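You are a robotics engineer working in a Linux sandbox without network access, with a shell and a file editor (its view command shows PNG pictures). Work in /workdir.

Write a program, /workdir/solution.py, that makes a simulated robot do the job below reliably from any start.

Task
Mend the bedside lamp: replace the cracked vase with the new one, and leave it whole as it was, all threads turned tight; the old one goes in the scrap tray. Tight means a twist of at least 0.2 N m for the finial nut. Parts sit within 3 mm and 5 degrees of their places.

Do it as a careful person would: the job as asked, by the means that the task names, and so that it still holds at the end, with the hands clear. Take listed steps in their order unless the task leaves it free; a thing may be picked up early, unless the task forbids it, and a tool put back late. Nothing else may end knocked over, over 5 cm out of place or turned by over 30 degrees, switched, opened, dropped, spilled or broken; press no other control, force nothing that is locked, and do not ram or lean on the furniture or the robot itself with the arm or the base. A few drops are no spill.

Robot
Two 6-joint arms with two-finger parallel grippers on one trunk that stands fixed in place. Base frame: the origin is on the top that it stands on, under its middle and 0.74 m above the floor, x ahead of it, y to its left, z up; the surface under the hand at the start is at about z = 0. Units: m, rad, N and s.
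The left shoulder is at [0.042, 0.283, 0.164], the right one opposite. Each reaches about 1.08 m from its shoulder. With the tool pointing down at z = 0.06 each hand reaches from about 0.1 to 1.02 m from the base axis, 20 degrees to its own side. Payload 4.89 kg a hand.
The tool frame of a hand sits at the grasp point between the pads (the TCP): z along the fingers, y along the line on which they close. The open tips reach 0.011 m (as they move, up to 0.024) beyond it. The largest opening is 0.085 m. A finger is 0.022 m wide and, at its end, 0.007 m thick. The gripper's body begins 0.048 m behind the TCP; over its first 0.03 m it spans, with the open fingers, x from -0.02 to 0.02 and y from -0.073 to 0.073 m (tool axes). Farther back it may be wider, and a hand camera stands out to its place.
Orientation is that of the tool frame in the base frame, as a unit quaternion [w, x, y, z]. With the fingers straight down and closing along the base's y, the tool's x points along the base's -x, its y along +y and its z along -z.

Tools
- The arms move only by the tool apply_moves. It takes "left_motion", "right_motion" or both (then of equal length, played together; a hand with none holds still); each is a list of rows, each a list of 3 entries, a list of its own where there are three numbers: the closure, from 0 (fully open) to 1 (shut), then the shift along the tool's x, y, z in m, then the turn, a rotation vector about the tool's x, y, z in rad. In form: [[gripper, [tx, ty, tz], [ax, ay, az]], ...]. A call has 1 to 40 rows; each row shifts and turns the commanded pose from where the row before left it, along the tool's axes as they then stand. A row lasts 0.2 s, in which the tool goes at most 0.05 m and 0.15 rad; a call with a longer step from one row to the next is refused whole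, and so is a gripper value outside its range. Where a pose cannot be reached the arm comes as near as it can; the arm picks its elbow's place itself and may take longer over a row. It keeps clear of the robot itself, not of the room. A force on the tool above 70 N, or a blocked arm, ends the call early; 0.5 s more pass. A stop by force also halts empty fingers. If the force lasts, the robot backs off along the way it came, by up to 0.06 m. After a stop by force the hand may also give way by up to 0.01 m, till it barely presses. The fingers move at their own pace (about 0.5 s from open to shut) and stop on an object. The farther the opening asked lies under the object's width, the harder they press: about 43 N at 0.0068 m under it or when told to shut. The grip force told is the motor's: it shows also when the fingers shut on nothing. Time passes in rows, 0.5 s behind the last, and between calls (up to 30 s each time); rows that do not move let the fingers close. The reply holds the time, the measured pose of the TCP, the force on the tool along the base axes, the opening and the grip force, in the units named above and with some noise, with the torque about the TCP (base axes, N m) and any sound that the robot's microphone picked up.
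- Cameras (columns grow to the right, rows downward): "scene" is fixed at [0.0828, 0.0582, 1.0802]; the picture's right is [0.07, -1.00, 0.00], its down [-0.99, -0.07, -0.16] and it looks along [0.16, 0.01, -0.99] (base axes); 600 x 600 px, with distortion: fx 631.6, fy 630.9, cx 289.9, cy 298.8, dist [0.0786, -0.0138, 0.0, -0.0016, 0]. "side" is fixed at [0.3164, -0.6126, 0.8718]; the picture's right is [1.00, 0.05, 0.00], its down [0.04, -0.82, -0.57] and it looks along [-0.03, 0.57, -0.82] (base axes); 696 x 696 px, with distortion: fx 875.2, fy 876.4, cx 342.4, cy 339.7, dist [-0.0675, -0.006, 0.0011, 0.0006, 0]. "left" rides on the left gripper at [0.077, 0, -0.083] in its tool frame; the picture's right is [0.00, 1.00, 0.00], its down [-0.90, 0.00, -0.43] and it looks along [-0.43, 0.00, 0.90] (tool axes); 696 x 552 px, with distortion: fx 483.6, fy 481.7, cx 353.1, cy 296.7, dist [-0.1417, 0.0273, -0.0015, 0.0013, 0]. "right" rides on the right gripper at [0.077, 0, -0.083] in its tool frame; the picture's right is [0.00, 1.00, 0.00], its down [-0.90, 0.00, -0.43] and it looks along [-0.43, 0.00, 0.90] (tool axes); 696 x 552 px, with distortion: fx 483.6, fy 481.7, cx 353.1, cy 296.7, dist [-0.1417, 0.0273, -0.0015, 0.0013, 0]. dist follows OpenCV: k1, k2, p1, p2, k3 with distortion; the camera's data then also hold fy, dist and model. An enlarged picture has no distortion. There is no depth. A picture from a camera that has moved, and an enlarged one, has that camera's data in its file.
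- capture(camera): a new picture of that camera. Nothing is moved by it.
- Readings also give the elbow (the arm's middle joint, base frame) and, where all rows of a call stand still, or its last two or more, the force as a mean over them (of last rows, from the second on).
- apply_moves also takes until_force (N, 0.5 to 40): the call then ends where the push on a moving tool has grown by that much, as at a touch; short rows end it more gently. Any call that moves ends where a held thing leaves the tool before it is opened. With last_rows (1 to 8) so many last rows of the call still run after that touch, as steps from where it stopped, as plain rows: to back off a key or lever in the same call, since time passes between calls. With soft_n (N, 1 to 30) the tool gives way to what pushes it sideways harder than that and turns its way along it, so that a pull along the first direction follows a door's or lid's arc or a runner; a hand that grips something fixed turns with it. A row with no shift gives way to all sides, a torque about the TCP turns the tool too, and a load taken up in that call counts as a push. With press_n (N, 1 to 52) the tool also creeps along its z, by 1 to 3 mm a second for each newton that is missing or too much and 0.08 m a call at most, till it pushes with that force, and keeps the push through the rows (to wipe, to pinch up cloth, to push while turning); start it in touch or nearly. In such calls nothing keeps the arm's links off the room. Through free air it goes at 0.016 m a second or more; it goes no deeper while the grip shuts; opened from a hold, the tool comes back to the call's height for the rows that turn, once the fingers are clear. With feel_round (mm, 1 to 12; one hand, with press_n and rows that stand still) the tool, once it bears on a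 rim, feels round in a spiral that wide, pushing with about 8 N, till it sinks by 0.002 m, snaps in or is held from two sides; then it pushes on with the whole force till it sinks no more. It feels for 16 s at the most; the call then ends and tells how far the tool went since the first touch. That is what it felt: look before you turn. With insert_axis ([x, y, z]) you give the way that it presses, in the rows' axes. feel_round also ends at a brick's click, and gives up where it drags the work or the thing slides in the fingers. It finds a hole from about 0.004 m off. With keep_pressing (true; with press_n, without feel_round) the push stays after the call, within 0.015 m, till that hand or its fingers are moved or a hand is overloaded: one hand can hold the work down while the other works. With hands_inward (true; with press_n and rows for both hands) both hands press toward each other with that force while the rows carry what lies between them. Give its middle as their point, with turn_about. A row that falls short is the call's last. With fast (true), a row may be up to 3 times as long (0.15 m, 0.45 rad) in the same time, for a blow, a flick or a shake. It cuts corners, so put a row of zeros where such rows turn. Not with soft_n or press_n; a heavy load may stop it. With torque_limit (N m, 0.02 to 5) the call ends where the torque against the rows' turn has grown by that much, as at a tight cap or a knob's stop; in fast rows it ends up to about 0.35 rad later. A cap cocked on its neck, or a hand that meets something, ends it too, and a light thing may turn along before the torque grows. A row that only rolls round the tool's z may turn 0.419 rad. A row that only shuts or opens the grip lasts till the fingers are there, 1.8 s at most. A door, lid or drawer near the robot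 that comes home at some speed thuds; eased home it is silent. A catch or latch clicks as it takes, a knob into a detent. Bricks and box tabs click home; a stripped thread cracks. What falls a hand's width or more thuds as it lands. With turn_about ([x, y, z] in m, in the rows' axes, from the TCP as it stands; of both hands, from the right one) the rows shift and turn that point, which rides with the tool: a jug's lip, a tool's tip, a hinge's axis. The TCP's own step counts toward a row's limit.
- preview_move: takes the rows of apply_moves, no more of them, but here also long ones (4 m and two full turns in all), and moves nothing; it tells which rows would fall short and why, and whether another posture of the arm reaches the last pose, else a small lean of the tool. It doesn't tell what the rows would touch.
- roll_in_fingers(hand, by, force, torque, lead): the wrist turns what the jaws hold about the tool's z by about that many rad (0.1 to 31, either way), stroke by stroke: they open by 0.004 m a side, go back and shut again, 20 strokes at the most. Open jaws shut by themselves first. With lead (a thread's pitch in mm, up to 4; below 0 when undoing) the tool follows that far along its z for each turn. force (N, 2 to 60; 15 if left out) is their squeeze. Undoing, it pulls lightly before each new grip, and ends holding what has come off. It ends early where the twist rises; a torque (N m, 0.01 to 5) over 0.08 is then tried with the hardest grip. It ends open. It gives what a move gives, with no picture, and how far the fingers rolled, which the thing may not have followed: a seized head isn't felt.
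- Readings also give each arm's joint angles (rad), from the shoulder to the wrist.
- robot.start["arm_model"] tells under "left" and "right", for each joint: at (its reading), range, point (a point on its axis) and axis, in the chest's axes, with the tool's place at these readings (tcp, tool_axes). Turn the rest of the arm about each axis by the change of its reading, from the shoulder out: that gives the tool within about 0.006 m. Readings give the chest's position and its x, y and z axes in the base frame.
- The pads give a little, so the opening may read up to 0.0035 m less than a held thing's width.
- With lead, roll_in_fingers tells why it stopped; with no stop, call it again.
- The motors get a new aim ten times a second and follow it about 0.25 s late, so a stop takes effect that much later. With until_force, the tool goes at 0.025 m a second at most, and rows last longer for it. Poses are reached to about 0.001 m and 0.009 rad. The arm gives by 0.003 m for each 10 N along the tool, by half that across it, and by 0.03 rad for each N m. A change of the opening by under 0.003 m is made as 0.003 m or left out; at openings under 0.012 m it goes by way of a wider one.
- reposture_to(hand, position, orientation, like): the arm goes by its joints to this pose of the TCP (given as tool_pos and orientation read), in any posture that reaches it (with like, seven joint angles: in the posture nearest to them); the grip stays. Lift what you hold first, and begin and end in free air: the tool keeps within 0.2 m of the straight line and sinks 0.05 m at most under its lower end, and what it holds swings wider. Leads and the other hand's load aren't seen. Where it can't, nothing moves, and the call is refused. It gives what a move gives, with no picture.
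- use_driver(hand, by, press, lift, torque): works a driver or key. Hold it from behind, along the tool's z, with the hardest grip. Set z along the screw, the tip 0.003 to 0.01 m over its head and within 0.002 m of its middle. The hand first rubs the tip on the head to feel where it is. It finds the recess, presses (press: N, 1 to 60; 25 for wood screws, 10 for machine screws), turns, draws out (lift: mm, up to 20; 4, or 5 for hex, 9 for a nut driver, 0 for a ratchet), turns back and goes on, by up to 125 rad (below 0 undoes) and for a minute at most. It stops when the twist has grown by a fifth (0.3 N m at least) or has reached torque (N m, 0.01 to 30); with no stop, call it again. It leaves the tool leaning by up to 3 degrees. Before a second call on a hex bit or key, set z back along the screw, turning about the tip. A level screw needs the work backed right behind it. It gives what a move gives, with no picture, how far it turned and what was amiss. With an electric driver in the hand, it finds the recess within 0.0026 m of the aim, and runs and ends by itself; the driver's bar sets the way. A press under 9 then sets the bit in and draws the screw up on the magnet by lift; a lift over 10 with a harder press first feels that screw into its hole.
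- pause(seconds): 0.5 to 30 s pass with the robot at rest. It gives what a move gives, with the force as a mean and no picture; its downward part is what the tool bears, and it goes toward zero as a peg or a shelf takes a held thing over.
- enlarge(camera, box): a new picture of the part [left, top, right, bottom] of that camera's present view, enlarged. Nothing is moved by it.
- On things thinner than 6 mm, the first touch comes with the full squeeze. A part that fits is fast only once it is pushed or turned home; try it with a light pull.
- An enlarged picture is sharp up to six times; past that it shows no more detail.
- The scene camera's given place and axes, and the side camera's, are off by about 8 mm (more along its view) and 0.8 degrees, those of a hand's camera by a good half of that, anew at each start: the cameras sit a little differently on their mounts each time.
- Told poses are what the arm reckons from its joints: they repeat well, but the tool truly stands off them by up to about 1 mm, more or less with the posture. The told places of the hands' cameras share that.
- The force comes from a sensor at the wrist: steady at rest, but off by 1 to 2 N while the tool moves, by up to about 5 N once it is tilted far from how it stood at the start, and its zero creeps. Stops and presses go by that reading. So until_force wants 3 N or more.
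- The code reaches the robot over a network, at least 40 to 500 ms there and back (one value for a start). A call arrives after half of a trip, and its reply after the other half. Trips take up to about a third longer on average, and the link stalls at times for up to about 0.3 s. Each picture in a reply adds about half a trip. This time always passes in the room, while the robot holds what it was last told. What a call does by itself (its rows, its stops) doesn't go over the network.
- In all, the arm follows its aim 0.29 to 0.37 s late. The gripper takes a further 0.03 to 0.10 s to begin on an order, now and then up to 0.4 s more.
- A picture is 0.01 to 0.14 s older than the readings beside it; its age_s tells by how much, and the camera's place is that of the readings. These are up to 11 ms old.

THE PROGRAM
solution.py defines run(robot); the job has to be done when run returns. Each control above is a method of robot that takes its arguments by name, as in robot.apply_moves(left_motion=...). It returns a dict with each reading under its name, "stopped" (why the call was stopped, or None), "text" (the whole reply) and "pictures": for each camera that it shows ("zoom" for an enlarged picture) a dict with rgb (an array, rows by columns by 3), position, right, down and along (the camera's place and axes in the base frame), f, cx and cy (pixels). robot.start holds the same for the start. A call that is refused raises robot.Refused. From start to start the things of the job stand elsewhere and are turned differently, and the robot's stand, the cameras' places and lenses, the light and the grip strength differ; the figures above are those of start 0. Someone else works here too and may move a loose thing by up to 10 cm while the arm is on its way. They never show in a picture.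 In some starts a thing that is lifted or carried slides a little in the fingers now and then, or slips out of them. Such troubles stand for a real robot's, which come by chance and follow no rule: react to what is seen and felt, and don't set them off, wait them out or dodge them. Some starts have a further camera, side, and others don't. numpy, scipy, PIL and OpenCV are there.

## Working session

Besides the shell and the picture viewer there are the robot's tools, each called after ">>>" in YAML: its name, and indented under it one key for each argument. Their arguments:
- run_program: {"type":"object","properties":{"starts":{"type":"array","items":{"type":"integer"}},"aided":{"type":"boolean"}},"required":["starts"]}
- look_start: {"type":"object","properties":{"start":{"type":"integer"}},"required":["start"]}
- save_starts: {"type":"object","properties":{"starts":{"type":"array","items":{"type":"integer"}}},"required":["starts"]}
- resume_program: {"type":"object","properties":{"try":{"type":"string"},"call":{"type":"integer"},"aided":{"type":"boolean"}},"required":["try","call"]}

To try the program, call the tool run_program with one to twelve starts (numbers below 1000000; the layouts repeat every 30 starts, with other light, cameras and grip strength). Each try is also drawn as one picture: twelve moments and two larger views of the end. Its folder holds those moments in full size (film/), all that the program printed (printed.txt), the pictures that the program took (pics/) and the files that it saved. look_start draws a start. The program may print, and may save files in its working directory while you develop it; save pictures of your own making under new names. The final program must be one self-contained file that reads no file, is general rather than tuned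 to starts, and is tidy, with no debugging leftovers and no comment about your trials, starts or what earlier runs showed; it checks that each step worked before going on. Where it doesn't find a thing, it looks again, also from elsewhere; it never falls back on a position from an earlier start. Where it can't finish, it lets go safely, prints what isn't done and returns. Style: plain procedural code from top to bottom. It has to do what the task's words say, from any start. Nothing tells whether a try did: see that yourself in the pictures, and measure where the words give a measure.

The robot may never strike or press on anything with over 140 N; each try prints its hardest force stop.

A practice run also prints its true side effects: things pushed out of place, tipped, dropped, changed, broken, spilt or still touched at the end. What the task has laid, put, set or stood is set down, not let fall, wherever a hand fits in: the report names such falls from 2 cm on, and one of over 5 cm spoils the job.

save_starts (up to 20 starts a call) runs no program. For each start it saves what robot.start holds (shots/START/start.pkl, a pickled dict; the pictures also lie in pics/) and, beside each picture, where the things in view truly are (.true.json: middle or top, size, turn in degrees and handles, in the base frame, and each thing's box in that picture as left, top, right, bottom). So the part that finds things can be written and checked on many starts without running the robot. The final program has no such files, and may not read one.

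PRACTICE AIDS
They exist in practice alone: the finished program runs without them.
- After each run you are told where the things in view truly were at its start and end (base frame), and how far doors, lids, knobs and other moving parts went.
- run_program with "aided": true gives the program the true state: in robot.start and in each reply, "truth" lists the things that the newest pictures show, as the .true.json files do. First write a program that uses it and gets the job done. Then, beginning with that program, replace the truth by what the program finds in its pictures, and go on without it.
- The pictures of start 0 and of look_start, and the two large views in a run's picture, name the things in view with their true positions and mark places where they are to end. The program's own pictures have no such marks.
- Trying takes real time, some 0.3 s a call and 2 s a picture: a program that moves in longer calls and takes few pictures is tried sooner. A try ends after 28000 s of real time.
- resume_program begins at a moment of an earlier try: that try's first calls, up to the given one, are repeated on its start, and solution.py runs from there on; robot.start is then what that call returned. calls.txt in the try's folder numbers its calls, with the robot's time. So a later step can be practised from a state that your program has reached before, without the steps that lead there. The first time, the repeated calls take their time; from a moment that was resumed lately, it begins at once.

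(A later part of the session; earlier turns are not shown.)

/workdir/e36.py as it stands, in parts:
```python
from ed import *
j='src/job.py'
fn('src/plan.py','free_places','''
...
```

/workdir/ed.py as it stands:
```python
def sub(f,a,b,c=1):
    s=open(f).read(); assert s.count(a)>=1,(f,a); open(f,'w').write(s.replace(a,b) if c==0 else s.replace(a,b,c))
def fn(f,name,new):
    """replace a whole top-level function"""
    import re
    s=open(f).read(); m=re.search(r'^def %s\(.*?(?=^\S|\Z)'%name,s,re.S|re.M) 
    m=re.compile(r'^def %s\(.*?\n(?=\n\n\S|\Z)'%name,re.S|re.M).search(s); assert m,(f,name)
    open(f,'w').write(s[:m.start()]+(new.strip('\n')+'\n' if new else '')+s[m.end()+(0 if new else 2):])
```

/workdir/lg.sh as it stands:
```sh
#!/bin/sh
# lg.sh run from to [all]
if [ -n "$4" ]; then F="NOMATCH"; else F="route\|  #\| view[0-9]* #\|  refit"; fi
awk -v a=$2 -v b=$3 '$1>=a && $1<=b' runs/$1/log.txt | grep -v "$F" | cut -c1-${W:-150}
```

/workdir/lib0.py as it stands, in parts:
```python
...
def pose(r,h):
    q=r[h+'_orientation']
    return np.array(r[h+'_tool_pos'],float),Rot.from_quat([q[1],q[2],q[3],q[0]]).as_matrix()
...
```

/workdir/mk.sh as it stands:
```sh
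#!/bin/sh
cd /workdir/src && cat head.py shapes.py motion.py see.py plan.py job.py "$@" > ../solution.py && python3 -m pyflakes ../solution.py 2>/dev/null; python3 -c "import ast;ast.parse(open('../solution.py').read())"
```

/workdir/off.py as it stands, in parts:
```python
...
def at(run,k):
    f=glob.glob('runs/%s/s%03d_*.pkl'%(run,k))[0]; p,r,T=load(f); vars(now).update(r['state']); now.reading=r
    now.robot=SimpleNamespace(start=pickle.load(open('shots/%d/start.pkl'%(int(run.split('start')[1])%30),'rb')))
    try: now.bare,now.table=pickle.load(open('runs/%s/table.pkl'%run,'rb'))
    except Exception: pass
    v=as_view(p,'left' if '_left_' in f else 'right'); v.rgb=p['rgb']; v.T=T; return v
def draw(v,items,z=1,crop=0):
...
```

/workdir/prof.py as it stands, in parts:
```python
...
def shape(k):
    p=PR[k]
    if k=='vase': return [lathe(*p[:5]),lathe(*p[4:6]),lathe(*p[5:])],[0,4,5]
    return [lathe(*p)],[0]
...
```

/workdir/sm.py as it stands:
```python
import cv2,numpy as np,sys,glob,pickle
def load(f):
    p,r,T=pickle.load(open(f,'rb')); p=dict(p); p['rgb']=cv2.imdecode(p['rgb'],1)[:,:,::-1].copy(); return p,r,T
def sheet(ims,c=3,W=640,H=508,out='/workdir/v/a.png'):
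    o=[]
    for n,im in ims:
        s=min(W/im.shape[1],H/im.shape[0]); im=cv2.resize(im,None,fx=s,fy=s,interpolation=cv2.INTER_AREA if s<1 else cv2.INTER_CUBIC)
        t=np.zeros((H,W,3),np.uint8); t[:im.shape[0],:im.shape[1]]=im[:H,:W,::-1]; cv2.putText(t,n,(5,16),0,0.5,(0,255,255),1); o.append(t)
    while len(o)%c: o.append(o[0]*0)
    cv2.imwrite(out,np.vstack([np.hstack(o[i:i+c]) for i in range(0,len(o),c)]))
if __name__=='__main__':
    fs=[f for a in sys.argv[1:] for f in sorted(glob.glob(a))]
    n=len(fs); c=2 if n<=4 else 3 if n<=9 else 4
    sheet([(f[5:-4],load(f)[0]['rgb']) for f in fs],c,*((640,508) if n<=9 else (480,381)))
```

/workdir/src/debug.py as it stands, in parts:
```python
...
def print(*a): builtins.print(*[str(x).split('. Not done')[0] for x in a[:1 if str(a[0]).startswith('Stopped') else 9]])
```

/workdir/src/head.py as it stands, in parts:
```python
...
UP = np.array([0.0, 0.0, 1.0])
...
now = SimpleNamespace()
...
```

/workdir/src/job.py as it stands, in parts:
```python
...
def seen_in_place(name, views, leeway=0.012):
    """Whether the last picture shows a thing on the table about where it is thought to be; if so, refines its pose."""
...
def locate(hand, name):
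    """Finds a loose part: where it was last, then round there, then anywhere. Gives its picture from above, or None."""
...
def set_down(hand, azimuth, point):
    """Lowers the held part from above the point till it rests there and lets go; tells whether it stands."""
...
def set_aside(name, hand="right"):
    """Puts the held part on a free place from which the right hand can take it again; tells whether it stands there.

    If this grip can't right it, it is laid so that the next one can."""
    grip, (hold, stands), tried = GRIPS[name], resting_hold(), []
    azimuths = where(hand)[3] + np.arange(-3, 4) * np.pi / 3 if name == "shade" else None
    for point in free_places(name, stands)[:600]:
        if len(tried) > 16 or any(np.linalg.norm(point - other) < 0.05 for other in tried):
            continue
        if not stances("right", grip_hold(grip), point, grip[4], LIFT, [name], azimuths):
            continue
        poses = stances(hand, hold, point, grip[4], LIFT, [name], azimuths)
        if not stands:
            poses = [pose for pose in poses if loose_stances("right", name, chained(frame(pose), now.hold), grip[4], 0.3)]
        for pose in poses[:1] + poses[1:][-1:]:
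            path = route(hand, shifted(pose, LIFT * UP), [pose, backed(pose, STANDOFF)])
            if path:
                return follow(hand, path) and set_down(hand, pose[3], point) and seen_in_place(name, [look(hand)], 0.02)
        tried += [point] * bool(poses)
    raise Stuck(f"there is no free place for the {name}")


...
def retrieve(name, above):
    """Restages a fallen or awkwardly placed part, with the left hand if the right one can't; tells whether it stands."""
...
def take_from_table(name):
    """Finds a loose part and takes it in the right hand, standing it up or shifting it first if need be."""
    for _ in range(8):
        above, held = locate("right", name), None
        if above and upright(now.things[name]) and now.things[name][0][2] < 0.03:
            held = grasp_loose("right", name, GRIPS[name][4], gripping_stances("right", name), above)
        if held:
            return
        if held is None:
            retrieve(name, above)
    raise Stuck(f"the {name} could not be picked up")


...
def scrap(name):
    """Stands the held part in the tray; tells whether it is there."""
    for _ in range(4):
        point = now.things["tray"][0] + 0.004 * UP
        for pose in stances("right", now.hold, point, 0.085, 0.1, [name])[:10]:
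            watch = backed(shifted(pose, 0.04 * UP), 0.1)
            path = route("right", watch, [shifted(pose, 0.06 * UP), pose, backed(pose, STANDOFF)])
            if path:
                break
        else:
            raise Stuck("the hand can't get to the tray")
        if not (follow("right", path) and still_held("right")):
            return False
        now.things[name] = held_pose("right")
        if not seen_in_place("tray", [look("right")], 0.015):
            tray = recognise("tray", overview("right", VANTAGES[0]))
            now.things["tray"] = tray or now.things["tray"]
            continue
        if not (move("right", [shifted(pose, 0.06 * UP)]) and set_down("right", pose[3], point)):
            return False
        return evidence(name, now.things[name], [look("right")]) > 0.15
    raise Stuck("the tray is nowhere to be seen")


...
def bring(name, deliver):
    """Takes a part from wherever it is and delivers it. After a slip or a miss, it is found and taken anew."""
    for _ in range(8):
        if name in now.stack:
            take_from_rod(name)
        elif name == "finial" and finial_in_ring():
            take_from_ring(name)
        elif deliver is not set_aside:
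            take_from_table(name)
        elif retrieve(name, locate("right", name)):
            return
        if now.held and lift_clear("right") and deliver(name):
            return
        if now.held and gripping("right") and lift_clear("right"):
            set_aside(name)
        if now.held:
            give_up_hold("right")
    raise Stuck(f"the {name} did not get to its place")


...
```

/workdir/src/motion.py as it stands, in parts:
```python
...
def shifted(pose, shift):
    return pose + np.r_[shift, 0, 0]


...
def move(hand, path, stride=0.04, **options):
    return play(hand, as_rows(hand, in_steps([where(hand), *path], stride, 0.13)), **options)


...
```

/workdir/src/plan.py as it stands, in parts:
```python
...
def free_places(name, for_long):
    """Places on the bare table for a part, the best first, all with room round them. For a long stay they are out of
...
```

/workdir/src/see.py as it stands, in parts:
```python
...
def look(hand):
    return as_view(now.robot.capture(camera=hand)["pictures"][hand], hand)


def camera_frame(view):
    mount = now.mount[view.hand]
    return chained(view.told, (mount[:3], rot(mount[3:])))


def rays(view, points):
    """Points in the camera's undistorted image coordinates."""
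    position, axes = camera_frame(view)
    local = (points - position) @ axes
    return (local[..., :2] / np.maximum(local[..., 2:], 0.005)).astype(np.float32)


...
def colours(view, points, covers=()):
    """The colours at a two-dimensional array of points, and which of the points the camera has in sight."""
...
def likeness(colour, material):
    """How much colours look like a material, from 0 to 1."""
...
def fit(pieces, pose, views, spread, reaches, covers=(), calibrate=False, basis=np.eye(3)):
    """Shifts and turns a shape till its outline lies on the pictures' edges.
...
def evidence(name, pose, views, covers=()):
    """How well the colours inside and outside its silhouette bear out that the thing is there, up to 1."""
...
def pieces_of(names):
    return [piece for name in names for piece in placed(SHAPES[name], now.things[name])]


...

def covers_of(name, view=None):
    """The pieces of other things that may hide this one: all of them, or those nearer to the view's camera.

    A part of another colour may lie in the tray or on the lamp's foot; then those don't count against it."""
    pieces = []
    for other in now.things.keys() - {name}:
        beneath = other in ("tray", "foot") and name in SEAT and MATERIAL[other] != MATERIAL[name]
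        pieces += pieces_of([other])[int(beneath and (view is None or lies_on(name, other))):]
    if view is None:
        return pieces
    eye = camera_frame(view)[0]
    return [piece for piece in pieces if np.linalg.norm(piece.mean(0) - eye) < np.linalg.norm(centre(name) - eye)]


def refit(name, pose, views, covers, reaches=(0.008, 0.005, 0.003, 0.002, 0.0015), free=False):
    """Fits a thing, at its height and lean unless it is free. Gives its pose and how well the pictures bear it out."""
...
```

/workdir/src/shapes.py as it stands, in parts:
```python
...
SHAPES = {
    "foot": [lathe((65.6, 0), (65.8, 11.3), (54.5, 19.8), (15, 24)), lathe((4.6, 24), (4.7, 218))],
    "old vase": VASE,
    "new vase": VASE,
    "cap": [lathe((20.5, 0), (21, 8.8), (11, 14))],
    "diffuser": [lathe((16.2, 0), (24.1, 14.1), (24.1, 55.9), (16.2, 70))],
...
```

```bash
cd /workdir && cp -r src src_bak_023 && python3 - <<'E'
from ed import *
fn('src/see.py','covered','''
def covered(view, points, pieces):
    """Which points lie within the outline of one of the convex pieces, as far as those are in front of the camera."""
    flat, (eye, axes) = rays(view, points), camera_frame(view)
    result = np.zeros(flat.shape[:-1], bool)
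    for piece in pieces:
        piece = piece[(piece - eye) @ axes[:, 2] > 0.01]
        if len(piece) > 2:
            hull = cv2.convexHull(rays(view, piece))[:, 0]
            near = ((flat > hull.min(0)) & (flat < hull.max(0))).all(-1) & ~result
            inward = (np.roll(hull, -1, 0) - hull)[:, ::-1] * (-1, 1)
            result[near] = (flat[near] @ inward.T > (inward * hull).sum(1)).all(-1)
    return result
''')
E
cat > t1.py <<'E'
from off import *
v=at('023_start17',40)
print(refit('new vase',now.things['new vase'],[v],covers_of('new vase',v)))
E
OMP_NUM_THREADS=1 python3 t1.py; grep -n "scrap" runs/023_start1*/log.txt | head -40; W=170 ./lg.sh 023_start16 280 420
```

```text
((array([-0.   ,  0.181,  0.   ]), array([[-1.  ,  0.02,  0.  ],
       [-0.02, -1.  ,  0.  ],
       [ 0.  ,  0.  ,  1.  ]])), np.float64(0.4990048140172597))
runs/023_start10/log.txt:197: 231.6 > bring old vase scrap
runs/023_start10/log.txt:214: 246.9  > scrap old vase
runs/023_start11/log.txt:216: 259.6 > bring old vase scrap
runs/023_start11/log.txt:231: 274.8  > scrap old vase
runs/023_start12/log.txt:193: 222.7 > bring old vase scrap
runs/023_start12/log.txt:210: 238.4  > scrap old vase
runs/023_start13/log.txt:193: 213.6 > bring old vase scrap
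runs/023_start13/log.txt:210: 229.0  > scrap old vase
runs/023_start14/log.txt:195: 239.5 > bring old vase scrap
runs/023_start14/log.txt:212: 256.9  > scrap old vase
runs/023_start15/log.txt:197: 243.1 > bring old vase scrap
runs/023_start15/log.txt:213: 259.1  > scrap old vase
runs/023_start16/log.txt:197: 215.5 > bring old vase scrap
runs/023_start16/log.txt:214: 230.8  > scrap old vase
runs/023_start16/log.txt:231: 246.5  scrap  -> False
runs/023_start16/log.txt:270: 292.5  > scrap old vase
runs/023_start16/log.txt:287: 304.8  scrap  -> False
runs/023_start16/log.txt:364: 384.0  > scrap old vase
runs/023_start17/log.txt:196: 213.4 > bring old vase scrap
runs/023_start17/log.txt:213: 227.7  > scrap old vase
runs/023_start18/log.txt:195: 242.4 > bring old vase scrap
runs/023_start18/log.txt:212: 259.2  > scrap old vase
runs/023_start19/log.txt:198: 216.3 > bring old vase scrap
runs/023_start19/log.txt:214: 230.2  > scrap old vase
 282.2   approach right ([0.2838, -0.1442, 0.0318, -0.5138, 0.68],[0.2845, -0.1431, 0.0318, -0.7138, 0.68],[0.2833, -0.1453, 0.0318, -0.3138, 0.68],..15) -> [0.2838, -0.1
 282.2   seen_in_place old vase (view33,view35) -> True err [-0.5, -0.7, -4.5] tilt 0
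 286.5   seen_in_place old vase (view33,view35,view36) -> True err [-0.5, -0.9, -4.5] tilt 0
 292.5  still_held right -> True err [-0.7, -0.2, -3.8] tilt 0
 292.5  > scrap old vase
 294.5   still_held right -> True err [-1.1, 0.1, -4.7] tilt 0
 294.5   seen_in_place tray (view39) -> True
 296.4   still_held right -> True err [-1.0, -0.1, -4.5] tilt 1
 302.3   lower right 0.030 -> True
 304.8  scrap  -> False
 304.8  > take_from_table old vase
 304.8   > locate right old vase
 308.3    recognise old vase (view42) -> ([0.2872, -0.1486, 0.0],ax[0.0, 0.0, 1.0])
 313.4    recognise old vase (view42,view43) -> None
 322.7    recognise old vase (view44) -> ([0.2875, -0.1486, 0.0],ax[0.0, 0.0, 1.0])
 327.4    recognise old vase (view44,view45) -> ([0.2873, -0.1482, 0.0],ax[0.0, 0.0, 1.0])
 327.4    inspect right old vase -> view44 err [-0.7, -0.3, -4.5] tilt 0
 327.4   locate  -> view44 err [-0.7, -0.3, -4.5] tilt 0
 338.5   approach right ([0.2818, -0.1452, 0.0318, -0.5138, 0.68],[0.2826, -0.1442, 0.0318, -0.7138, 0.68],[0.2813, -0.1463, 0.0318, -0.3138, 0.68],..15) -> [0.2818, -0.1
 338.5   seen_in_place old vase (view44,view46) -> True err [-0.5, -0.8, -4.5] tilt 0
 342.8   seen_in_place old vase (view44,view46,view47) -> True err [-0.5, -1.1, -4.5] tilt 0
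 349.9  still_held right -> True err [1.3, -1.3, -1.4] tilt 0 SLID [14.3  0.2  6.7]
 351.3  still_held right -> False err [-0.2, 2.8, 42.3] tilt 4
 351.3  > give_up_hold right
 352.8   !! MOVED old vase [0.289, -0.153, 0.048] -> [0.287, -0.157, 0.047] tilt 0
 354.0  > take_from_table old vase
 354.0   > locate right old vase
 357.4    recognise old vase (view49) -> ([0.2861, -0.1573, 0.0],ax[0.0, 0.0, 1.0])
 362.4    recognise old vase (view49,view50) -> ([0.2864, -0.157, 0.0],ax[0.0, 0.0, 1.0])
 362.4    inspect right old vase -> view49 err [-0.3, 0.1, -4.5] tilt 0
 362.4   locate  -> view49 err [-0.3, 0.1, -4.5] tilt 0
 373.4   approach right ([0.2813, -0.1537, 0.0318, -0.5365, 0.68],[0.2907, -0.1617, 0.0318, 2.2635, 0.68],[0.2808, -0.1548, 0.0318, -0.3365, 0.68],..16) -> [0.2813, -0.15
 373.4   seen_in_place old vase (view49,view51) -> True err [-0.9, -0.5, -4.5] tilt 0
 377.5   seen_in_place old vase (view49,view51,view52) -> True err [-0.9, -0.6, -4.5] tilt 0
 384.0  still_held right -> True err [0.2, 0.0, -3.8] tilt 0
 384.0  > scrap old vase
 386.2   still_held right -> True err [-0.3, -0.3, -4.2] tilt 1
 386.2   seen_in_place tray (view55) -> True
 388.0   still_held right -> True err [-0.2, 0.3, -4.3] tilt 0
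 394.0   lower right 0.030 -> True
 396.4 > bring new vase thread
 396.4  > take_from_table new vase
 396.4   > locate right new vase
 405.6    recognise new vase (view58) -> ([0.1401, 0.2141, 0.0],ax[0.0, 0.0, 1.0])
 410.5    recognise new vase (view58,view59) -> ([0.1401, 0.2141, 0.0],ax[0.0, 0.0, 1.0])
 410.5    inspect right new vase -> view58 err [-0.9, 0.2, -0.5] tilt 0
 410.5   locate  -> view58 err [-0.9, 0.2, -0.5] tilt 0
 417.6   !! MOVED new vase [0.141, 0.214, 0.043] -> [0.204, 0.24, 0.043] tilt 0
 417.6   approach right ([0.1417, 0.2081, 0.0318, 1.834, 0.68],[0.1405, 0.2079, 0.0318, 1.634, 0.68],[0.1456, 0.2171, 0.0318, 3.634, 0.68],..5) -> [0.1417, 0.2081, 0.0318
 417.6   !! MOVED new vase [0.204, 0.24, 0.043] -> [0.215, 0.244, 0.043] tilt 0
 417.6   seen_in_place new vase (view58,view60) -> False err [-74.9, -29.8, -0.5] tilt 0
 417.6   > locate right new vase
 417.6    !! MOVED new vase [0.215, 0.244, 0.043] -> [0.221, 0.247, 0.043] tilt 0
```

```bash
cd /workdir && cat > t2.py <<'E'
from off import *
import re
for run in sorted(glob.glob('runs/017_*')+glob.glob('runs/023_*')):
    L=open(run+'/log.txt').read().split('\n'); ks=[];last=None
    for l in L:
        m=re.search(r' view(\d+) #',l)
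        if m: last=int(m.group(1))
        if 'bring new vase' in l or 'scrap  -> False' in l: ks.append(last)
    for k in ks:
        v=at(run[5:],k); n='old vase'; p=now.things[n]
        q,m=fit(SHAPES[n],p,[v],[0.03,0.03,0,0,0,0],(0.008, 0.005, 0.003, 0.002, 0.0015))
        w=(p[0]+np.array([0,0.04,0]),p[1]); q2,m2=fit(SHAPES[n],w,[v],[0.003,0.003,0,0,0,0],(0.008, 0.005, 0.003, 0.002, 0.0015))
        pts=p[0]+np.c_[np.zeros((9,2)),np.linspace(.01,.06,9)]
        c,s=colours(v,pts[None])
        print(run[5:],k,'ev %.2f match %.2f mv %.1f teal %.2f| off ev %.2f match %.2f'%(evidence(n,q,[v]),m,np.linalg.norm(q[0]-p[0])*1000,likeness(c,'teal').mean(),evidence(n,q2,[v]),m2))
E
OMP_NUM_THREADS=1 python3 t2.py
```

```text
017_start0 30 ev 0.29 match 0.31 mv 3.1 teal 0.52| off ev -0.14 match 0.07
017_start1 30 ev 0.31 match 0.32 mv 3.2 teal 0.68| off ev 0.08 match 0.12
017_start2 43 ev 0.29 match 0.36 mv 2.3 teal 0.81| off ev 0.11 match 0.12
017_start3 30 ev 0.34 match 0.39 mv 3.8 teal 0.75| off ev -0.07 match 0.08
017_start4 30 ev 0.30 match 0.36 mv 2.2 teal 0.80| off ev -0.03 match 0.06
017_start5 30 ev 0.30 match 0.37 mv 2.5 teal 0.60| off ev -0.05 match 0.09
017_start6 30 ev 0.18 match 0.51 mv 1.9 teal 0.67| off ev -0.06 match 0.13
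017_start8 30 ev 0.27 match 0.28 mv 2.0 teal 0.37| off ev 0.02 match 0.03
017_start9 30 ev 0.29 match 0.47 mv 1.4 teal 0.87| off ev 0.01 match 0.23
023_start10 30 ev 0.24 match 0.45 mv 2.5 teal 0.66| off ev -0.08 match 0.06
023_start11 32 ev 0.28 match 0.38 mv 1.3 teal 0.56| off ev -0.02 match 0.06
023_start12 30 ev 0.15 match 0.38 mv 1.8 teal 0.56| off ev 0.10 match 0.16
023_start13 30 ev 0.31 match 0.38 mv 1.8 teal 0.58| off ev -0.02 match 0.09
023_start14 30 ev 0.24 match 0.39 mv 1.4 teal 0.88| off ev -0.10 match 0.05
023_start15 30 ev 0.25 match 0.33 mv 1.8 teal 0.25| off ev -0.18 match 0.07
023_start16 30 ev 0.13 match 0.42 mv 3.0 teal 0.67| off ev -0.01 match 0.16
023_start16 41 ev 0.13 match 0.43 mv 2.4 teal 0.54| off ev -0.02 match 0.15
023_start16 57 ev 0.17 match 0.46 mv 2.5 teal 1.00| off ev -0.10 match 0.14
023_start17 30 ev 0.22 match 0.41 mv 1.7 teal 0.45| off ev -0.03 match 0.08
023_start18 30 ev 0.24 match 0.35 mv 2.7 teal 0.66| off ev -0.02 match 0.06
023_start19 30 ev 0.28 match 0.33 mv 3.0 teal 0.55| off ev -0.07 match 0.08
```

```bash
cd /workdir && cat > t3.py <<'E'
from off import *
ims=[]
for run,k in (('023_start12',30),('023_start15',30),('023_start16',30),('017_start8',30)):
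    v=at(run,k); ims.append(draw(v,[('old vase',now.things['old vase'])]))
sheet(ims,2)
E
OMP_NUM_THREADS=1 python3 t3.py; cat sm.py
```

```text
import cv2,numpy as np,sys,glob,pickle
def load(f):
    p,r,T=pickle.load(open(f,'rb')); p=dict(p); p['rgb']=cv2.imdecode(p['rgb'],1)[:,:,::-1].copy(); return p,r,T
def sheet(ims,c=3,W=640,H=508,out='/workdir/v/a.png'):
    o=[]
    for n,im in ims:
        s=min(W/im.shape[1],H/im.shape[0]); im=cv2.resize(im,None,fx=s,fy=s,interpolation=cv2.INTER_AREA if s<1 else cv2.INTER_CUBIC)
        t=np.zeros((H,W,3),np.uint8); t[:im.shape[0],:im.shape[1]]=im[:H,:W,::-1]; cv2.putText(t,n,(5,16),0,0.5,(0,255,255),1); o.append(t)
    while len(o)%c: o.append(o[0]*0)
    cv2.imwrite(out,np.vstack([np.hstack(o[i:i+c]) for i in range(0,len(o),c)]))
if __name__=='__main__':
    fs=[f for a in sys.argv[1:] for f in sorted(glob.glob(a))]
    n=len(fs); c=2 if n<=4 else 3 if n<=9 else 4
    sheet([(f[5:-4],load(f)[0]['rgb']) for f in fs],c,*((640,508) if n<=9 else (480,381)))Traceback (most recent call last):
  File "/workdir/t3.py", line 5, in <module>
    sheet(ims,2)
    ~~~~~^^^^^^^
  File "/workdir/sm.py", line 6, in sheet
    for n,im in ims:
        ^^^^
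ValueError: too many values to unpack (expected 2)
```

```bash
cd /workdir && sed -i 's/ims.append(draw(v,\[(.old vase.,now.things\[.old vase.\])\]))/ims.append((run,draw(v,[("old vase",now.things["old vase"])])))/' t3.py && OMP_NUM_THREADS=1 python3 t3.py
```

```text
(no output)
```

View /workdir/v/a.png

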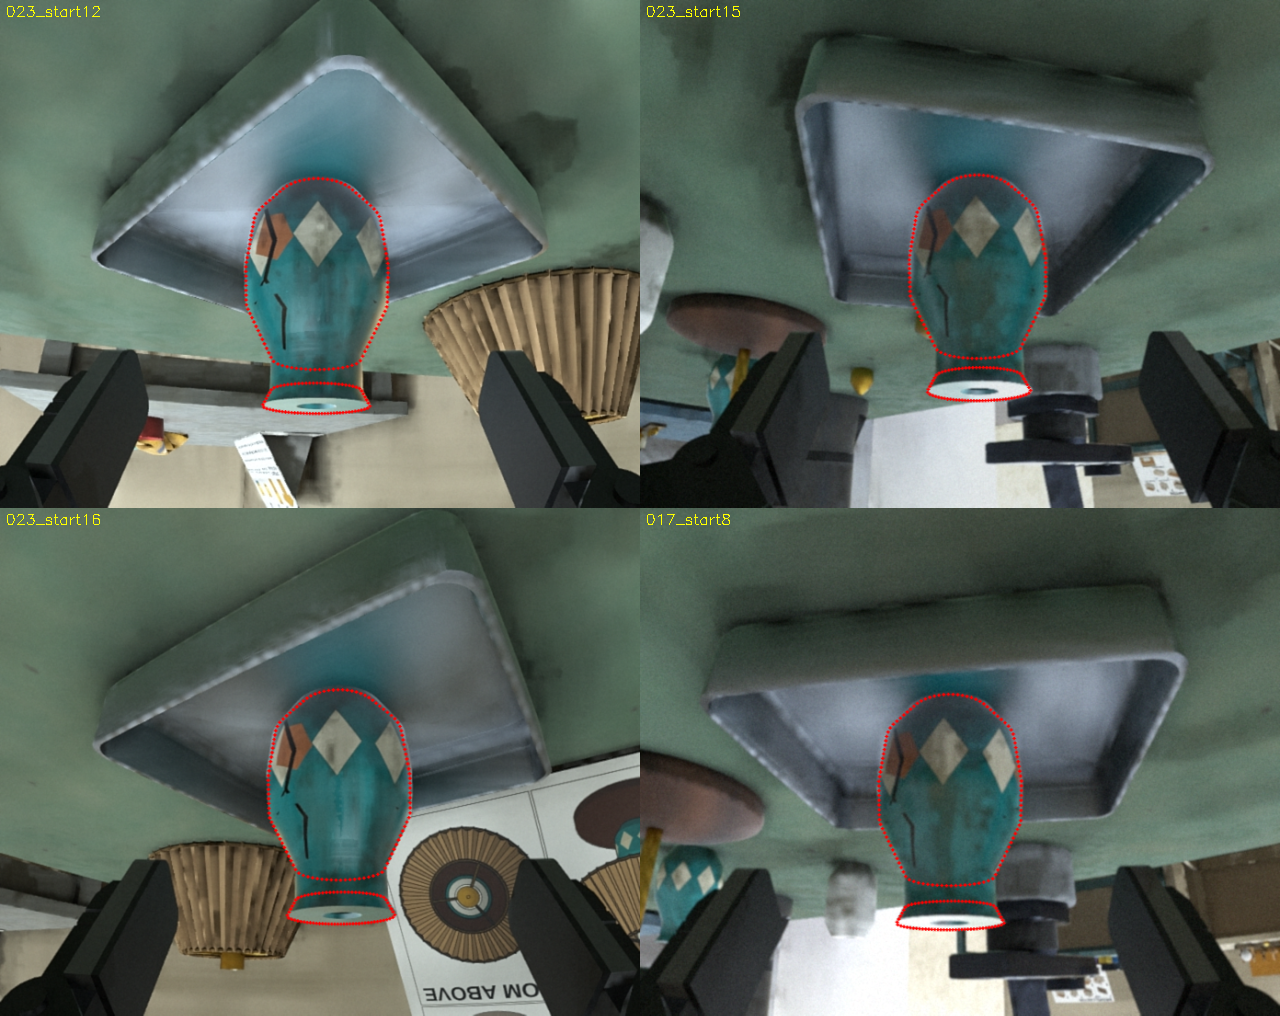

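```bash
cd /workdir && python3 - <<'E'
from ed import *
sub('src/job.py','''        if not (move("right", [shifted(pose, 0.06 * UP)]) and set_down("right", pose[3], point)):
            return False
        return evidence(name, now.things[name], [look("right")]) > 0.15
''','''        return (move("right", [shifted(pose, 0.06 * UP)]) and set_down("right", pose[3], point)
                and seen_in_place(name, [look("right")]))
''')
sub('src/job.py','''    """Finds a loose part and takes it in the right hand, standing it up or shifting it first if need be."""
    for _ in range(8):
        above, held = locate("right", name), None
''','''    """Finds a loose part and takes it in the right hand, standing it up or shifting it first if need be.

    Tells whether it took it: the old vase is left if it turns out to be in the tray."""
    for _ in range(8):
        above, held = locate("right", name), None
        if above and name == "old vase" and within(name, "tray"):
            return False
''')
sub('src/job.py','''        if held:
            return
        if held is None:''','''        if held:
            return True
        if held is None:''')
sub('src/job.py','''        elif deliver is not set_aside:
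            take_from_table(name)
        elif retrieve(name, locate("right", name)):
            return
''','''        elif deliver is set_aside:
            if retrieve(name, locate("right", name)):
                return
        elif not take_from_table(name):
            return
''')
sub('src/see.py','''def covers_of(name, view=None):''','''def within(name, box):
    """Whether no part of a thing sticks out past a box's sides."""
    position, axes = now.things[box]
    return np.all(np.abs((np.vstack(pieces_of([name])) - position) @ axes)[:, :2] < SHAPES[box][0][0, 0, :2])


def covers_of(name, view=None):''')
E
cat > t2.py <<'E'
from off import *
import re
for run in sorted(glob.glob('runs/017_*')+glob.glob('runs/023_*')):
    L=open(run+'/log.txt').read().split('\n'); ks=[];last=None
    for l in L:
        m=re.search(r' view(\d+) #',l)
        if m: last=int(m.group(1))
        if 'bring new vase' in l or 'scrap  -> False' in l: ks.append(last)
    for k in ks:
        v=at(run[5:],k); n='old vase'; p=now.things[n]
        q,s=refit(n,p,[v],covers_of(n,v))
        print(run[5:],k,'score %.2f mv %.1f'%(s,np.linalg.norm(q[0]-p[0])*1000),within(n,'tray'),len(covers_of(n,v)))
E
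OMP_NUM_THREADS=1 python3 t2.py; grep -h "likeliest\|> thread\|> screw\|still_held\|calibrate" runs/023_start14/log.txt | cut -c1-200 | tail -70
```

```text
017_start0 30 score 0.29 mv 3.1 True 2
017_start1 30 score 0.31 mv 3.2 True 1
017_start2 43 score 0.31 mv 2.3 True 2
017_start3 30 score 0.35 mv 3.8 True 1
017_start4 30 score 0.32 mv 2.2 True 3
017_start5 30 score 0.32 mv 2.5 True 2
017_start6 30 score 0.28 mv 1.9 True 1
017_start8 30 score 0.27 mv 2.0 True 2
017_start9 30 score 0.34 mv 1.4 True 0
023_start10 30 score 0.30 mv 2.5 True 2
023_start11 32 score 0.31 mv 1.3 True 2
023_start12 30 score 0.22 mv 1.8 True 1
023_start13 30 score 0.33 mv 1.8 True 2
023_start14 30 score 0.28 mv 1.4 True 2
023_start15 30 score 0.27 mv 1.8 True 2
023_start16 30 score 0.22 mv 3.0 True 1
023_start16 41 score 0.22 mv 2.4 True 1
023_start16 57 score 0.26 mv 2.5 True 1
023_start17 30 score 0.28 mv 1.7 True 2
023_start18 30 score 0.27 mv 2.7 True 0
023_start19 30 score 0.29 mv 3.0 True 1
 144.0   still_held right -> True err [-0.2, 0.1, 0.3] tilt 1
 165.2  still_held right -> True err [-0.1, 0.4, -0.7] tilt 1
 171.9   still_held right -> True err [1.0, 0.3, 0.0] tilt 1
 194.9  still_held right -> True err [-0.2, -0.7, -0.0] tilt 0
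 200.3   still_held right -> True err [0.9, -0.5, -0.5] tilt 0
 226.3  still_held right -> True err [0.2, -0.5, -0.3] tilt 0
 230.8   still_held right -> True err [-0.2, -0.2, 0.2] tilt 0
 256.9  still_held right -> True err [-0.6, -1.3, 0.6] tilt 1
 262.3   still_held right -> True err [-1.0, 0.1, 0.1] tilt 1
 264.7   still_held right -> True err [-0.7, 0.4, 0.6] tilt 1
 302.0  still_held right -> True err [-0.3, -1.1, -0.6] tilt 0
 302.0  > thread new vase
 308.2   still_held right -> True err [-1.1, -1.1, 0.3] tilt 1
 308.2   likeliest_shift () -> [0.0, 0.0, 0.0]
 317.0   still_held right -> True err [-0.8, -1.1, -0.2] tilt 0
 317.0   likeliest_shift ([-0.0002, -0.0001, -0.0009]) -> [0.0005, 0.0005, 0.0]
 323.4   still_held right -> True err [-1.1, -1.2, 0.2] tilt 1
 323.4   likeliest_shift ([-0.0002, -0.0001, -0.0009],[0.0008, 0.001, -0.0001]) -> [0.0003, -0.001, 0.0]
 332.0   still_held right -> True err [-0.7, -1.1, 0.5] tilt 0
 332.0   likeliest_shift ([-0.0002, -0.0001, -0.0009],[0.0008, 0.001, -0.0001],[0.0001, -0.0007, -0.0007]) -> [-0.0013, 0.0, 0.0]
 337.6   still_held right -> True err [-0.9, -0.3, -0.2] tilt 0
 337.6   likeliest_shift ([-0.0002, -0.0001, -0.0009],[0.0008, 0.001, -0.0001],[0.0001, -0.0007, -0.0007],..4) -> [-0.002, -0.0005, 0.0]
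 346.4   still_held right -> True err [-0.8, -0.9, -0.2] tilt 0
 346.4   likeliest_shift ([-0.0002, -0.0001, -0.0009],[0.0008, 0.001, -0.0001],[0.0001, -0.0007, -0.0007],..5) -> [-0.002, -0.0003, 0.0]
 352.1   still_held right -> True err [-1.1, -0.7, -0.1] tilt 0
 352.1   likeliest_shift ([-0.0002, -0.0001, -0.0009],[0.0008, 0.001, -0.0001],[0.0001, -0.0007, -0.0007],..6) -> [-0.002, -0.0003, 0.0]
 359.0   still_held right -> True err [-1.0, -1.1, 0.7] tilt 1
 359.0   likeliest_shift ([-0.0002, -0.0001, -0.0009],[0.0008, 0.001, -0.0001],[0.0001, -0.0007, -0.0007],..7) -> [-0.002, -0.001, 0.0]
 402.1  still_held right -> True err [-1.0, -1.0, -0.1] tilt 0
 402.1  > thread cap
 406.7   still_held right -> True err [-0.1, -1.4, -0.2] tilt 0
 406.7   likeliest_shift () -> [0.0, 0.0, 0.0]
 416.4   still_held right -> True err [-0.4, -1.6, 0.2] tilt 0
 416.4   likeliest_shift ([-0.0004, 0.0002, -0.0015]) -> [0.0003, -0.0003, 0.0]
 421.7   still_held right -> True err [-0.1, -1.1, 0.3] tilt 1
 421.7   likeliest_shift ([-0.0004, 0.0002, -0.0015],[0.0006, -0.0002, -0.0009]) -> [-0.0007, -0.0005, 0.0]
 430.4   still_held right -> True err [-0.0, -0.5, -0.3] tilt 0
 430.4   likeliest_shift ([-0.0004, 0.0002, -0.0015],[0.0006, -0.0002, -0.0009],[-0.0007, -0.0005, -0.0022]) -> [-0.0013, -0.0007, 0.0]
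 472.1  still_held right -> True err [0.9, -0.9, 0.1] tilt 0
 472.1  > thread diffuser
 478.5   still_held right -> True err [0.1, -0.4, 0.3] tilt 1
 478.5   likeliest_shift () -> [0.0, 0.0, 0.0]
 489.5   still_held right -> True err [-0.7, -0.5, -0.5] tilt 1
 489.5   likeliest_shift ([-0.0003, -0.0004, -0.002]) -> [0.0, 0.0003, 0.0]
 495.9   still_held right -> True err [-0.5, -0.3, 0.0] tilt 1
 495.9   likeliest_shift ([-0.0003, -0.0004, -0.002],[0.0001, -0.0, -0.0017]) -> [-0.0007, 0.0, 0.0]
 501.4   still_held right -> True err [-0.6, -0.7, 0.4] tilt 1
 501.4   likeliest_shift ([-0.0003, -0.0004, -0.002],[0.0001, -0.0, -0.0017],[-0.001, -0.0001, -0.0022]) -> [-0.0007, 0.0008, 0.0]
 507.7   still_held right -> True err [-0.5, -0.9, -0.5] tilt 1
 507.7   likeliest_shift ([-0.0003, -0.0004, -0.002],[0.0001, -0.0, -0.0017],[-0.001, -0.0001, -0.0022],..4) -> [-0.001, -0.001, 0.0]
 513.6   still_held right -> True err [-0.5, -1.3, -0.4] tilt 1
 515.2   still_held right -> True err [-0.5, -0.4, -0.7] tilt 1
 556.6  still_held right -> True err [-1.4, -0.2, 0.1] tilt 0
 556.6  > thread shade
 563.3   still_held right -> True err [0.0, -1.2, 0.4] tilt 0
 563.3   likeliest_shift () -> [0.0, 0.0, 0.0]
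 575.1   still_held right -> True err [0.1, -1.0, 0.2] tilt 0
 575.1   likeliest_shift ([0.0005, -0.0004, -0.0019]) -> [-0.0003, 0.0, 0.0]
 584.0   still_held right -> True err [0.2, -0.7, -0.5] tilt 0
 584.0   likeliest_shift ([0.0005, -0.0004, -0.0019],[-0.0002, -0.0003, -0.002]) -> [0.0003, 0.0005, 0.0]
 590.8   still_held right -> True err [0.2, -0.8, 0.2] tilt 0
 590.8   likeliest_shift ([0.0005, -0.0004, -0.0019],[-0.0002, -0.0003, -0.002],[0.0002, 0.0002, -0.0012]) -> [-0.0003, -0.0013, 0.0]
 600.0   still_held right -> True err [-0.2, -0.7, 0.0] tilt 0
 600.0   likeliest_shift ([0.0005, -0.0004, -0.0019],[-0.0002, -0.0003, -0.002],[0.0002, 0.0002, -0.0012],..4) -> [-0.0005, -0.0015, 0.0]
 607.0   still_held right -> True err [0.5, -1.5, 0.3] tilt 1
 607.0   likeliest_shift ([0.0005, -0.0004, -0.0019],[-0.0002, -0.0003, -0.002],[0.0002, 0.0002, -0.0012],..5) -> [-0.0005, -0.0017, 0.0]
 645.7  still_held right -> True err [-0.2, 0.0, 0.6] tilt 0
 645.7  > screw_on finial
 652.1   still_held right -> True err [0.2, -0.1, -0.1] tilt 0
 652.1   likeliest_shift () -> [0.0, 0.0, 0.0]
```

```bash
cd /workdir && python3 - <<'E'
from ed import *
sub('src/job.py','free_places(name, stands)[:600]','free_places(name, stands and name != now.wanted)[:600]')
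sub('src/job.py','''is found and taken anew."""
''','''is found and taken anew."""
    now.wanted = None if deliver is set_aside else name
''')
E
./mk.sh debug.py
```

```text
(no output)
```

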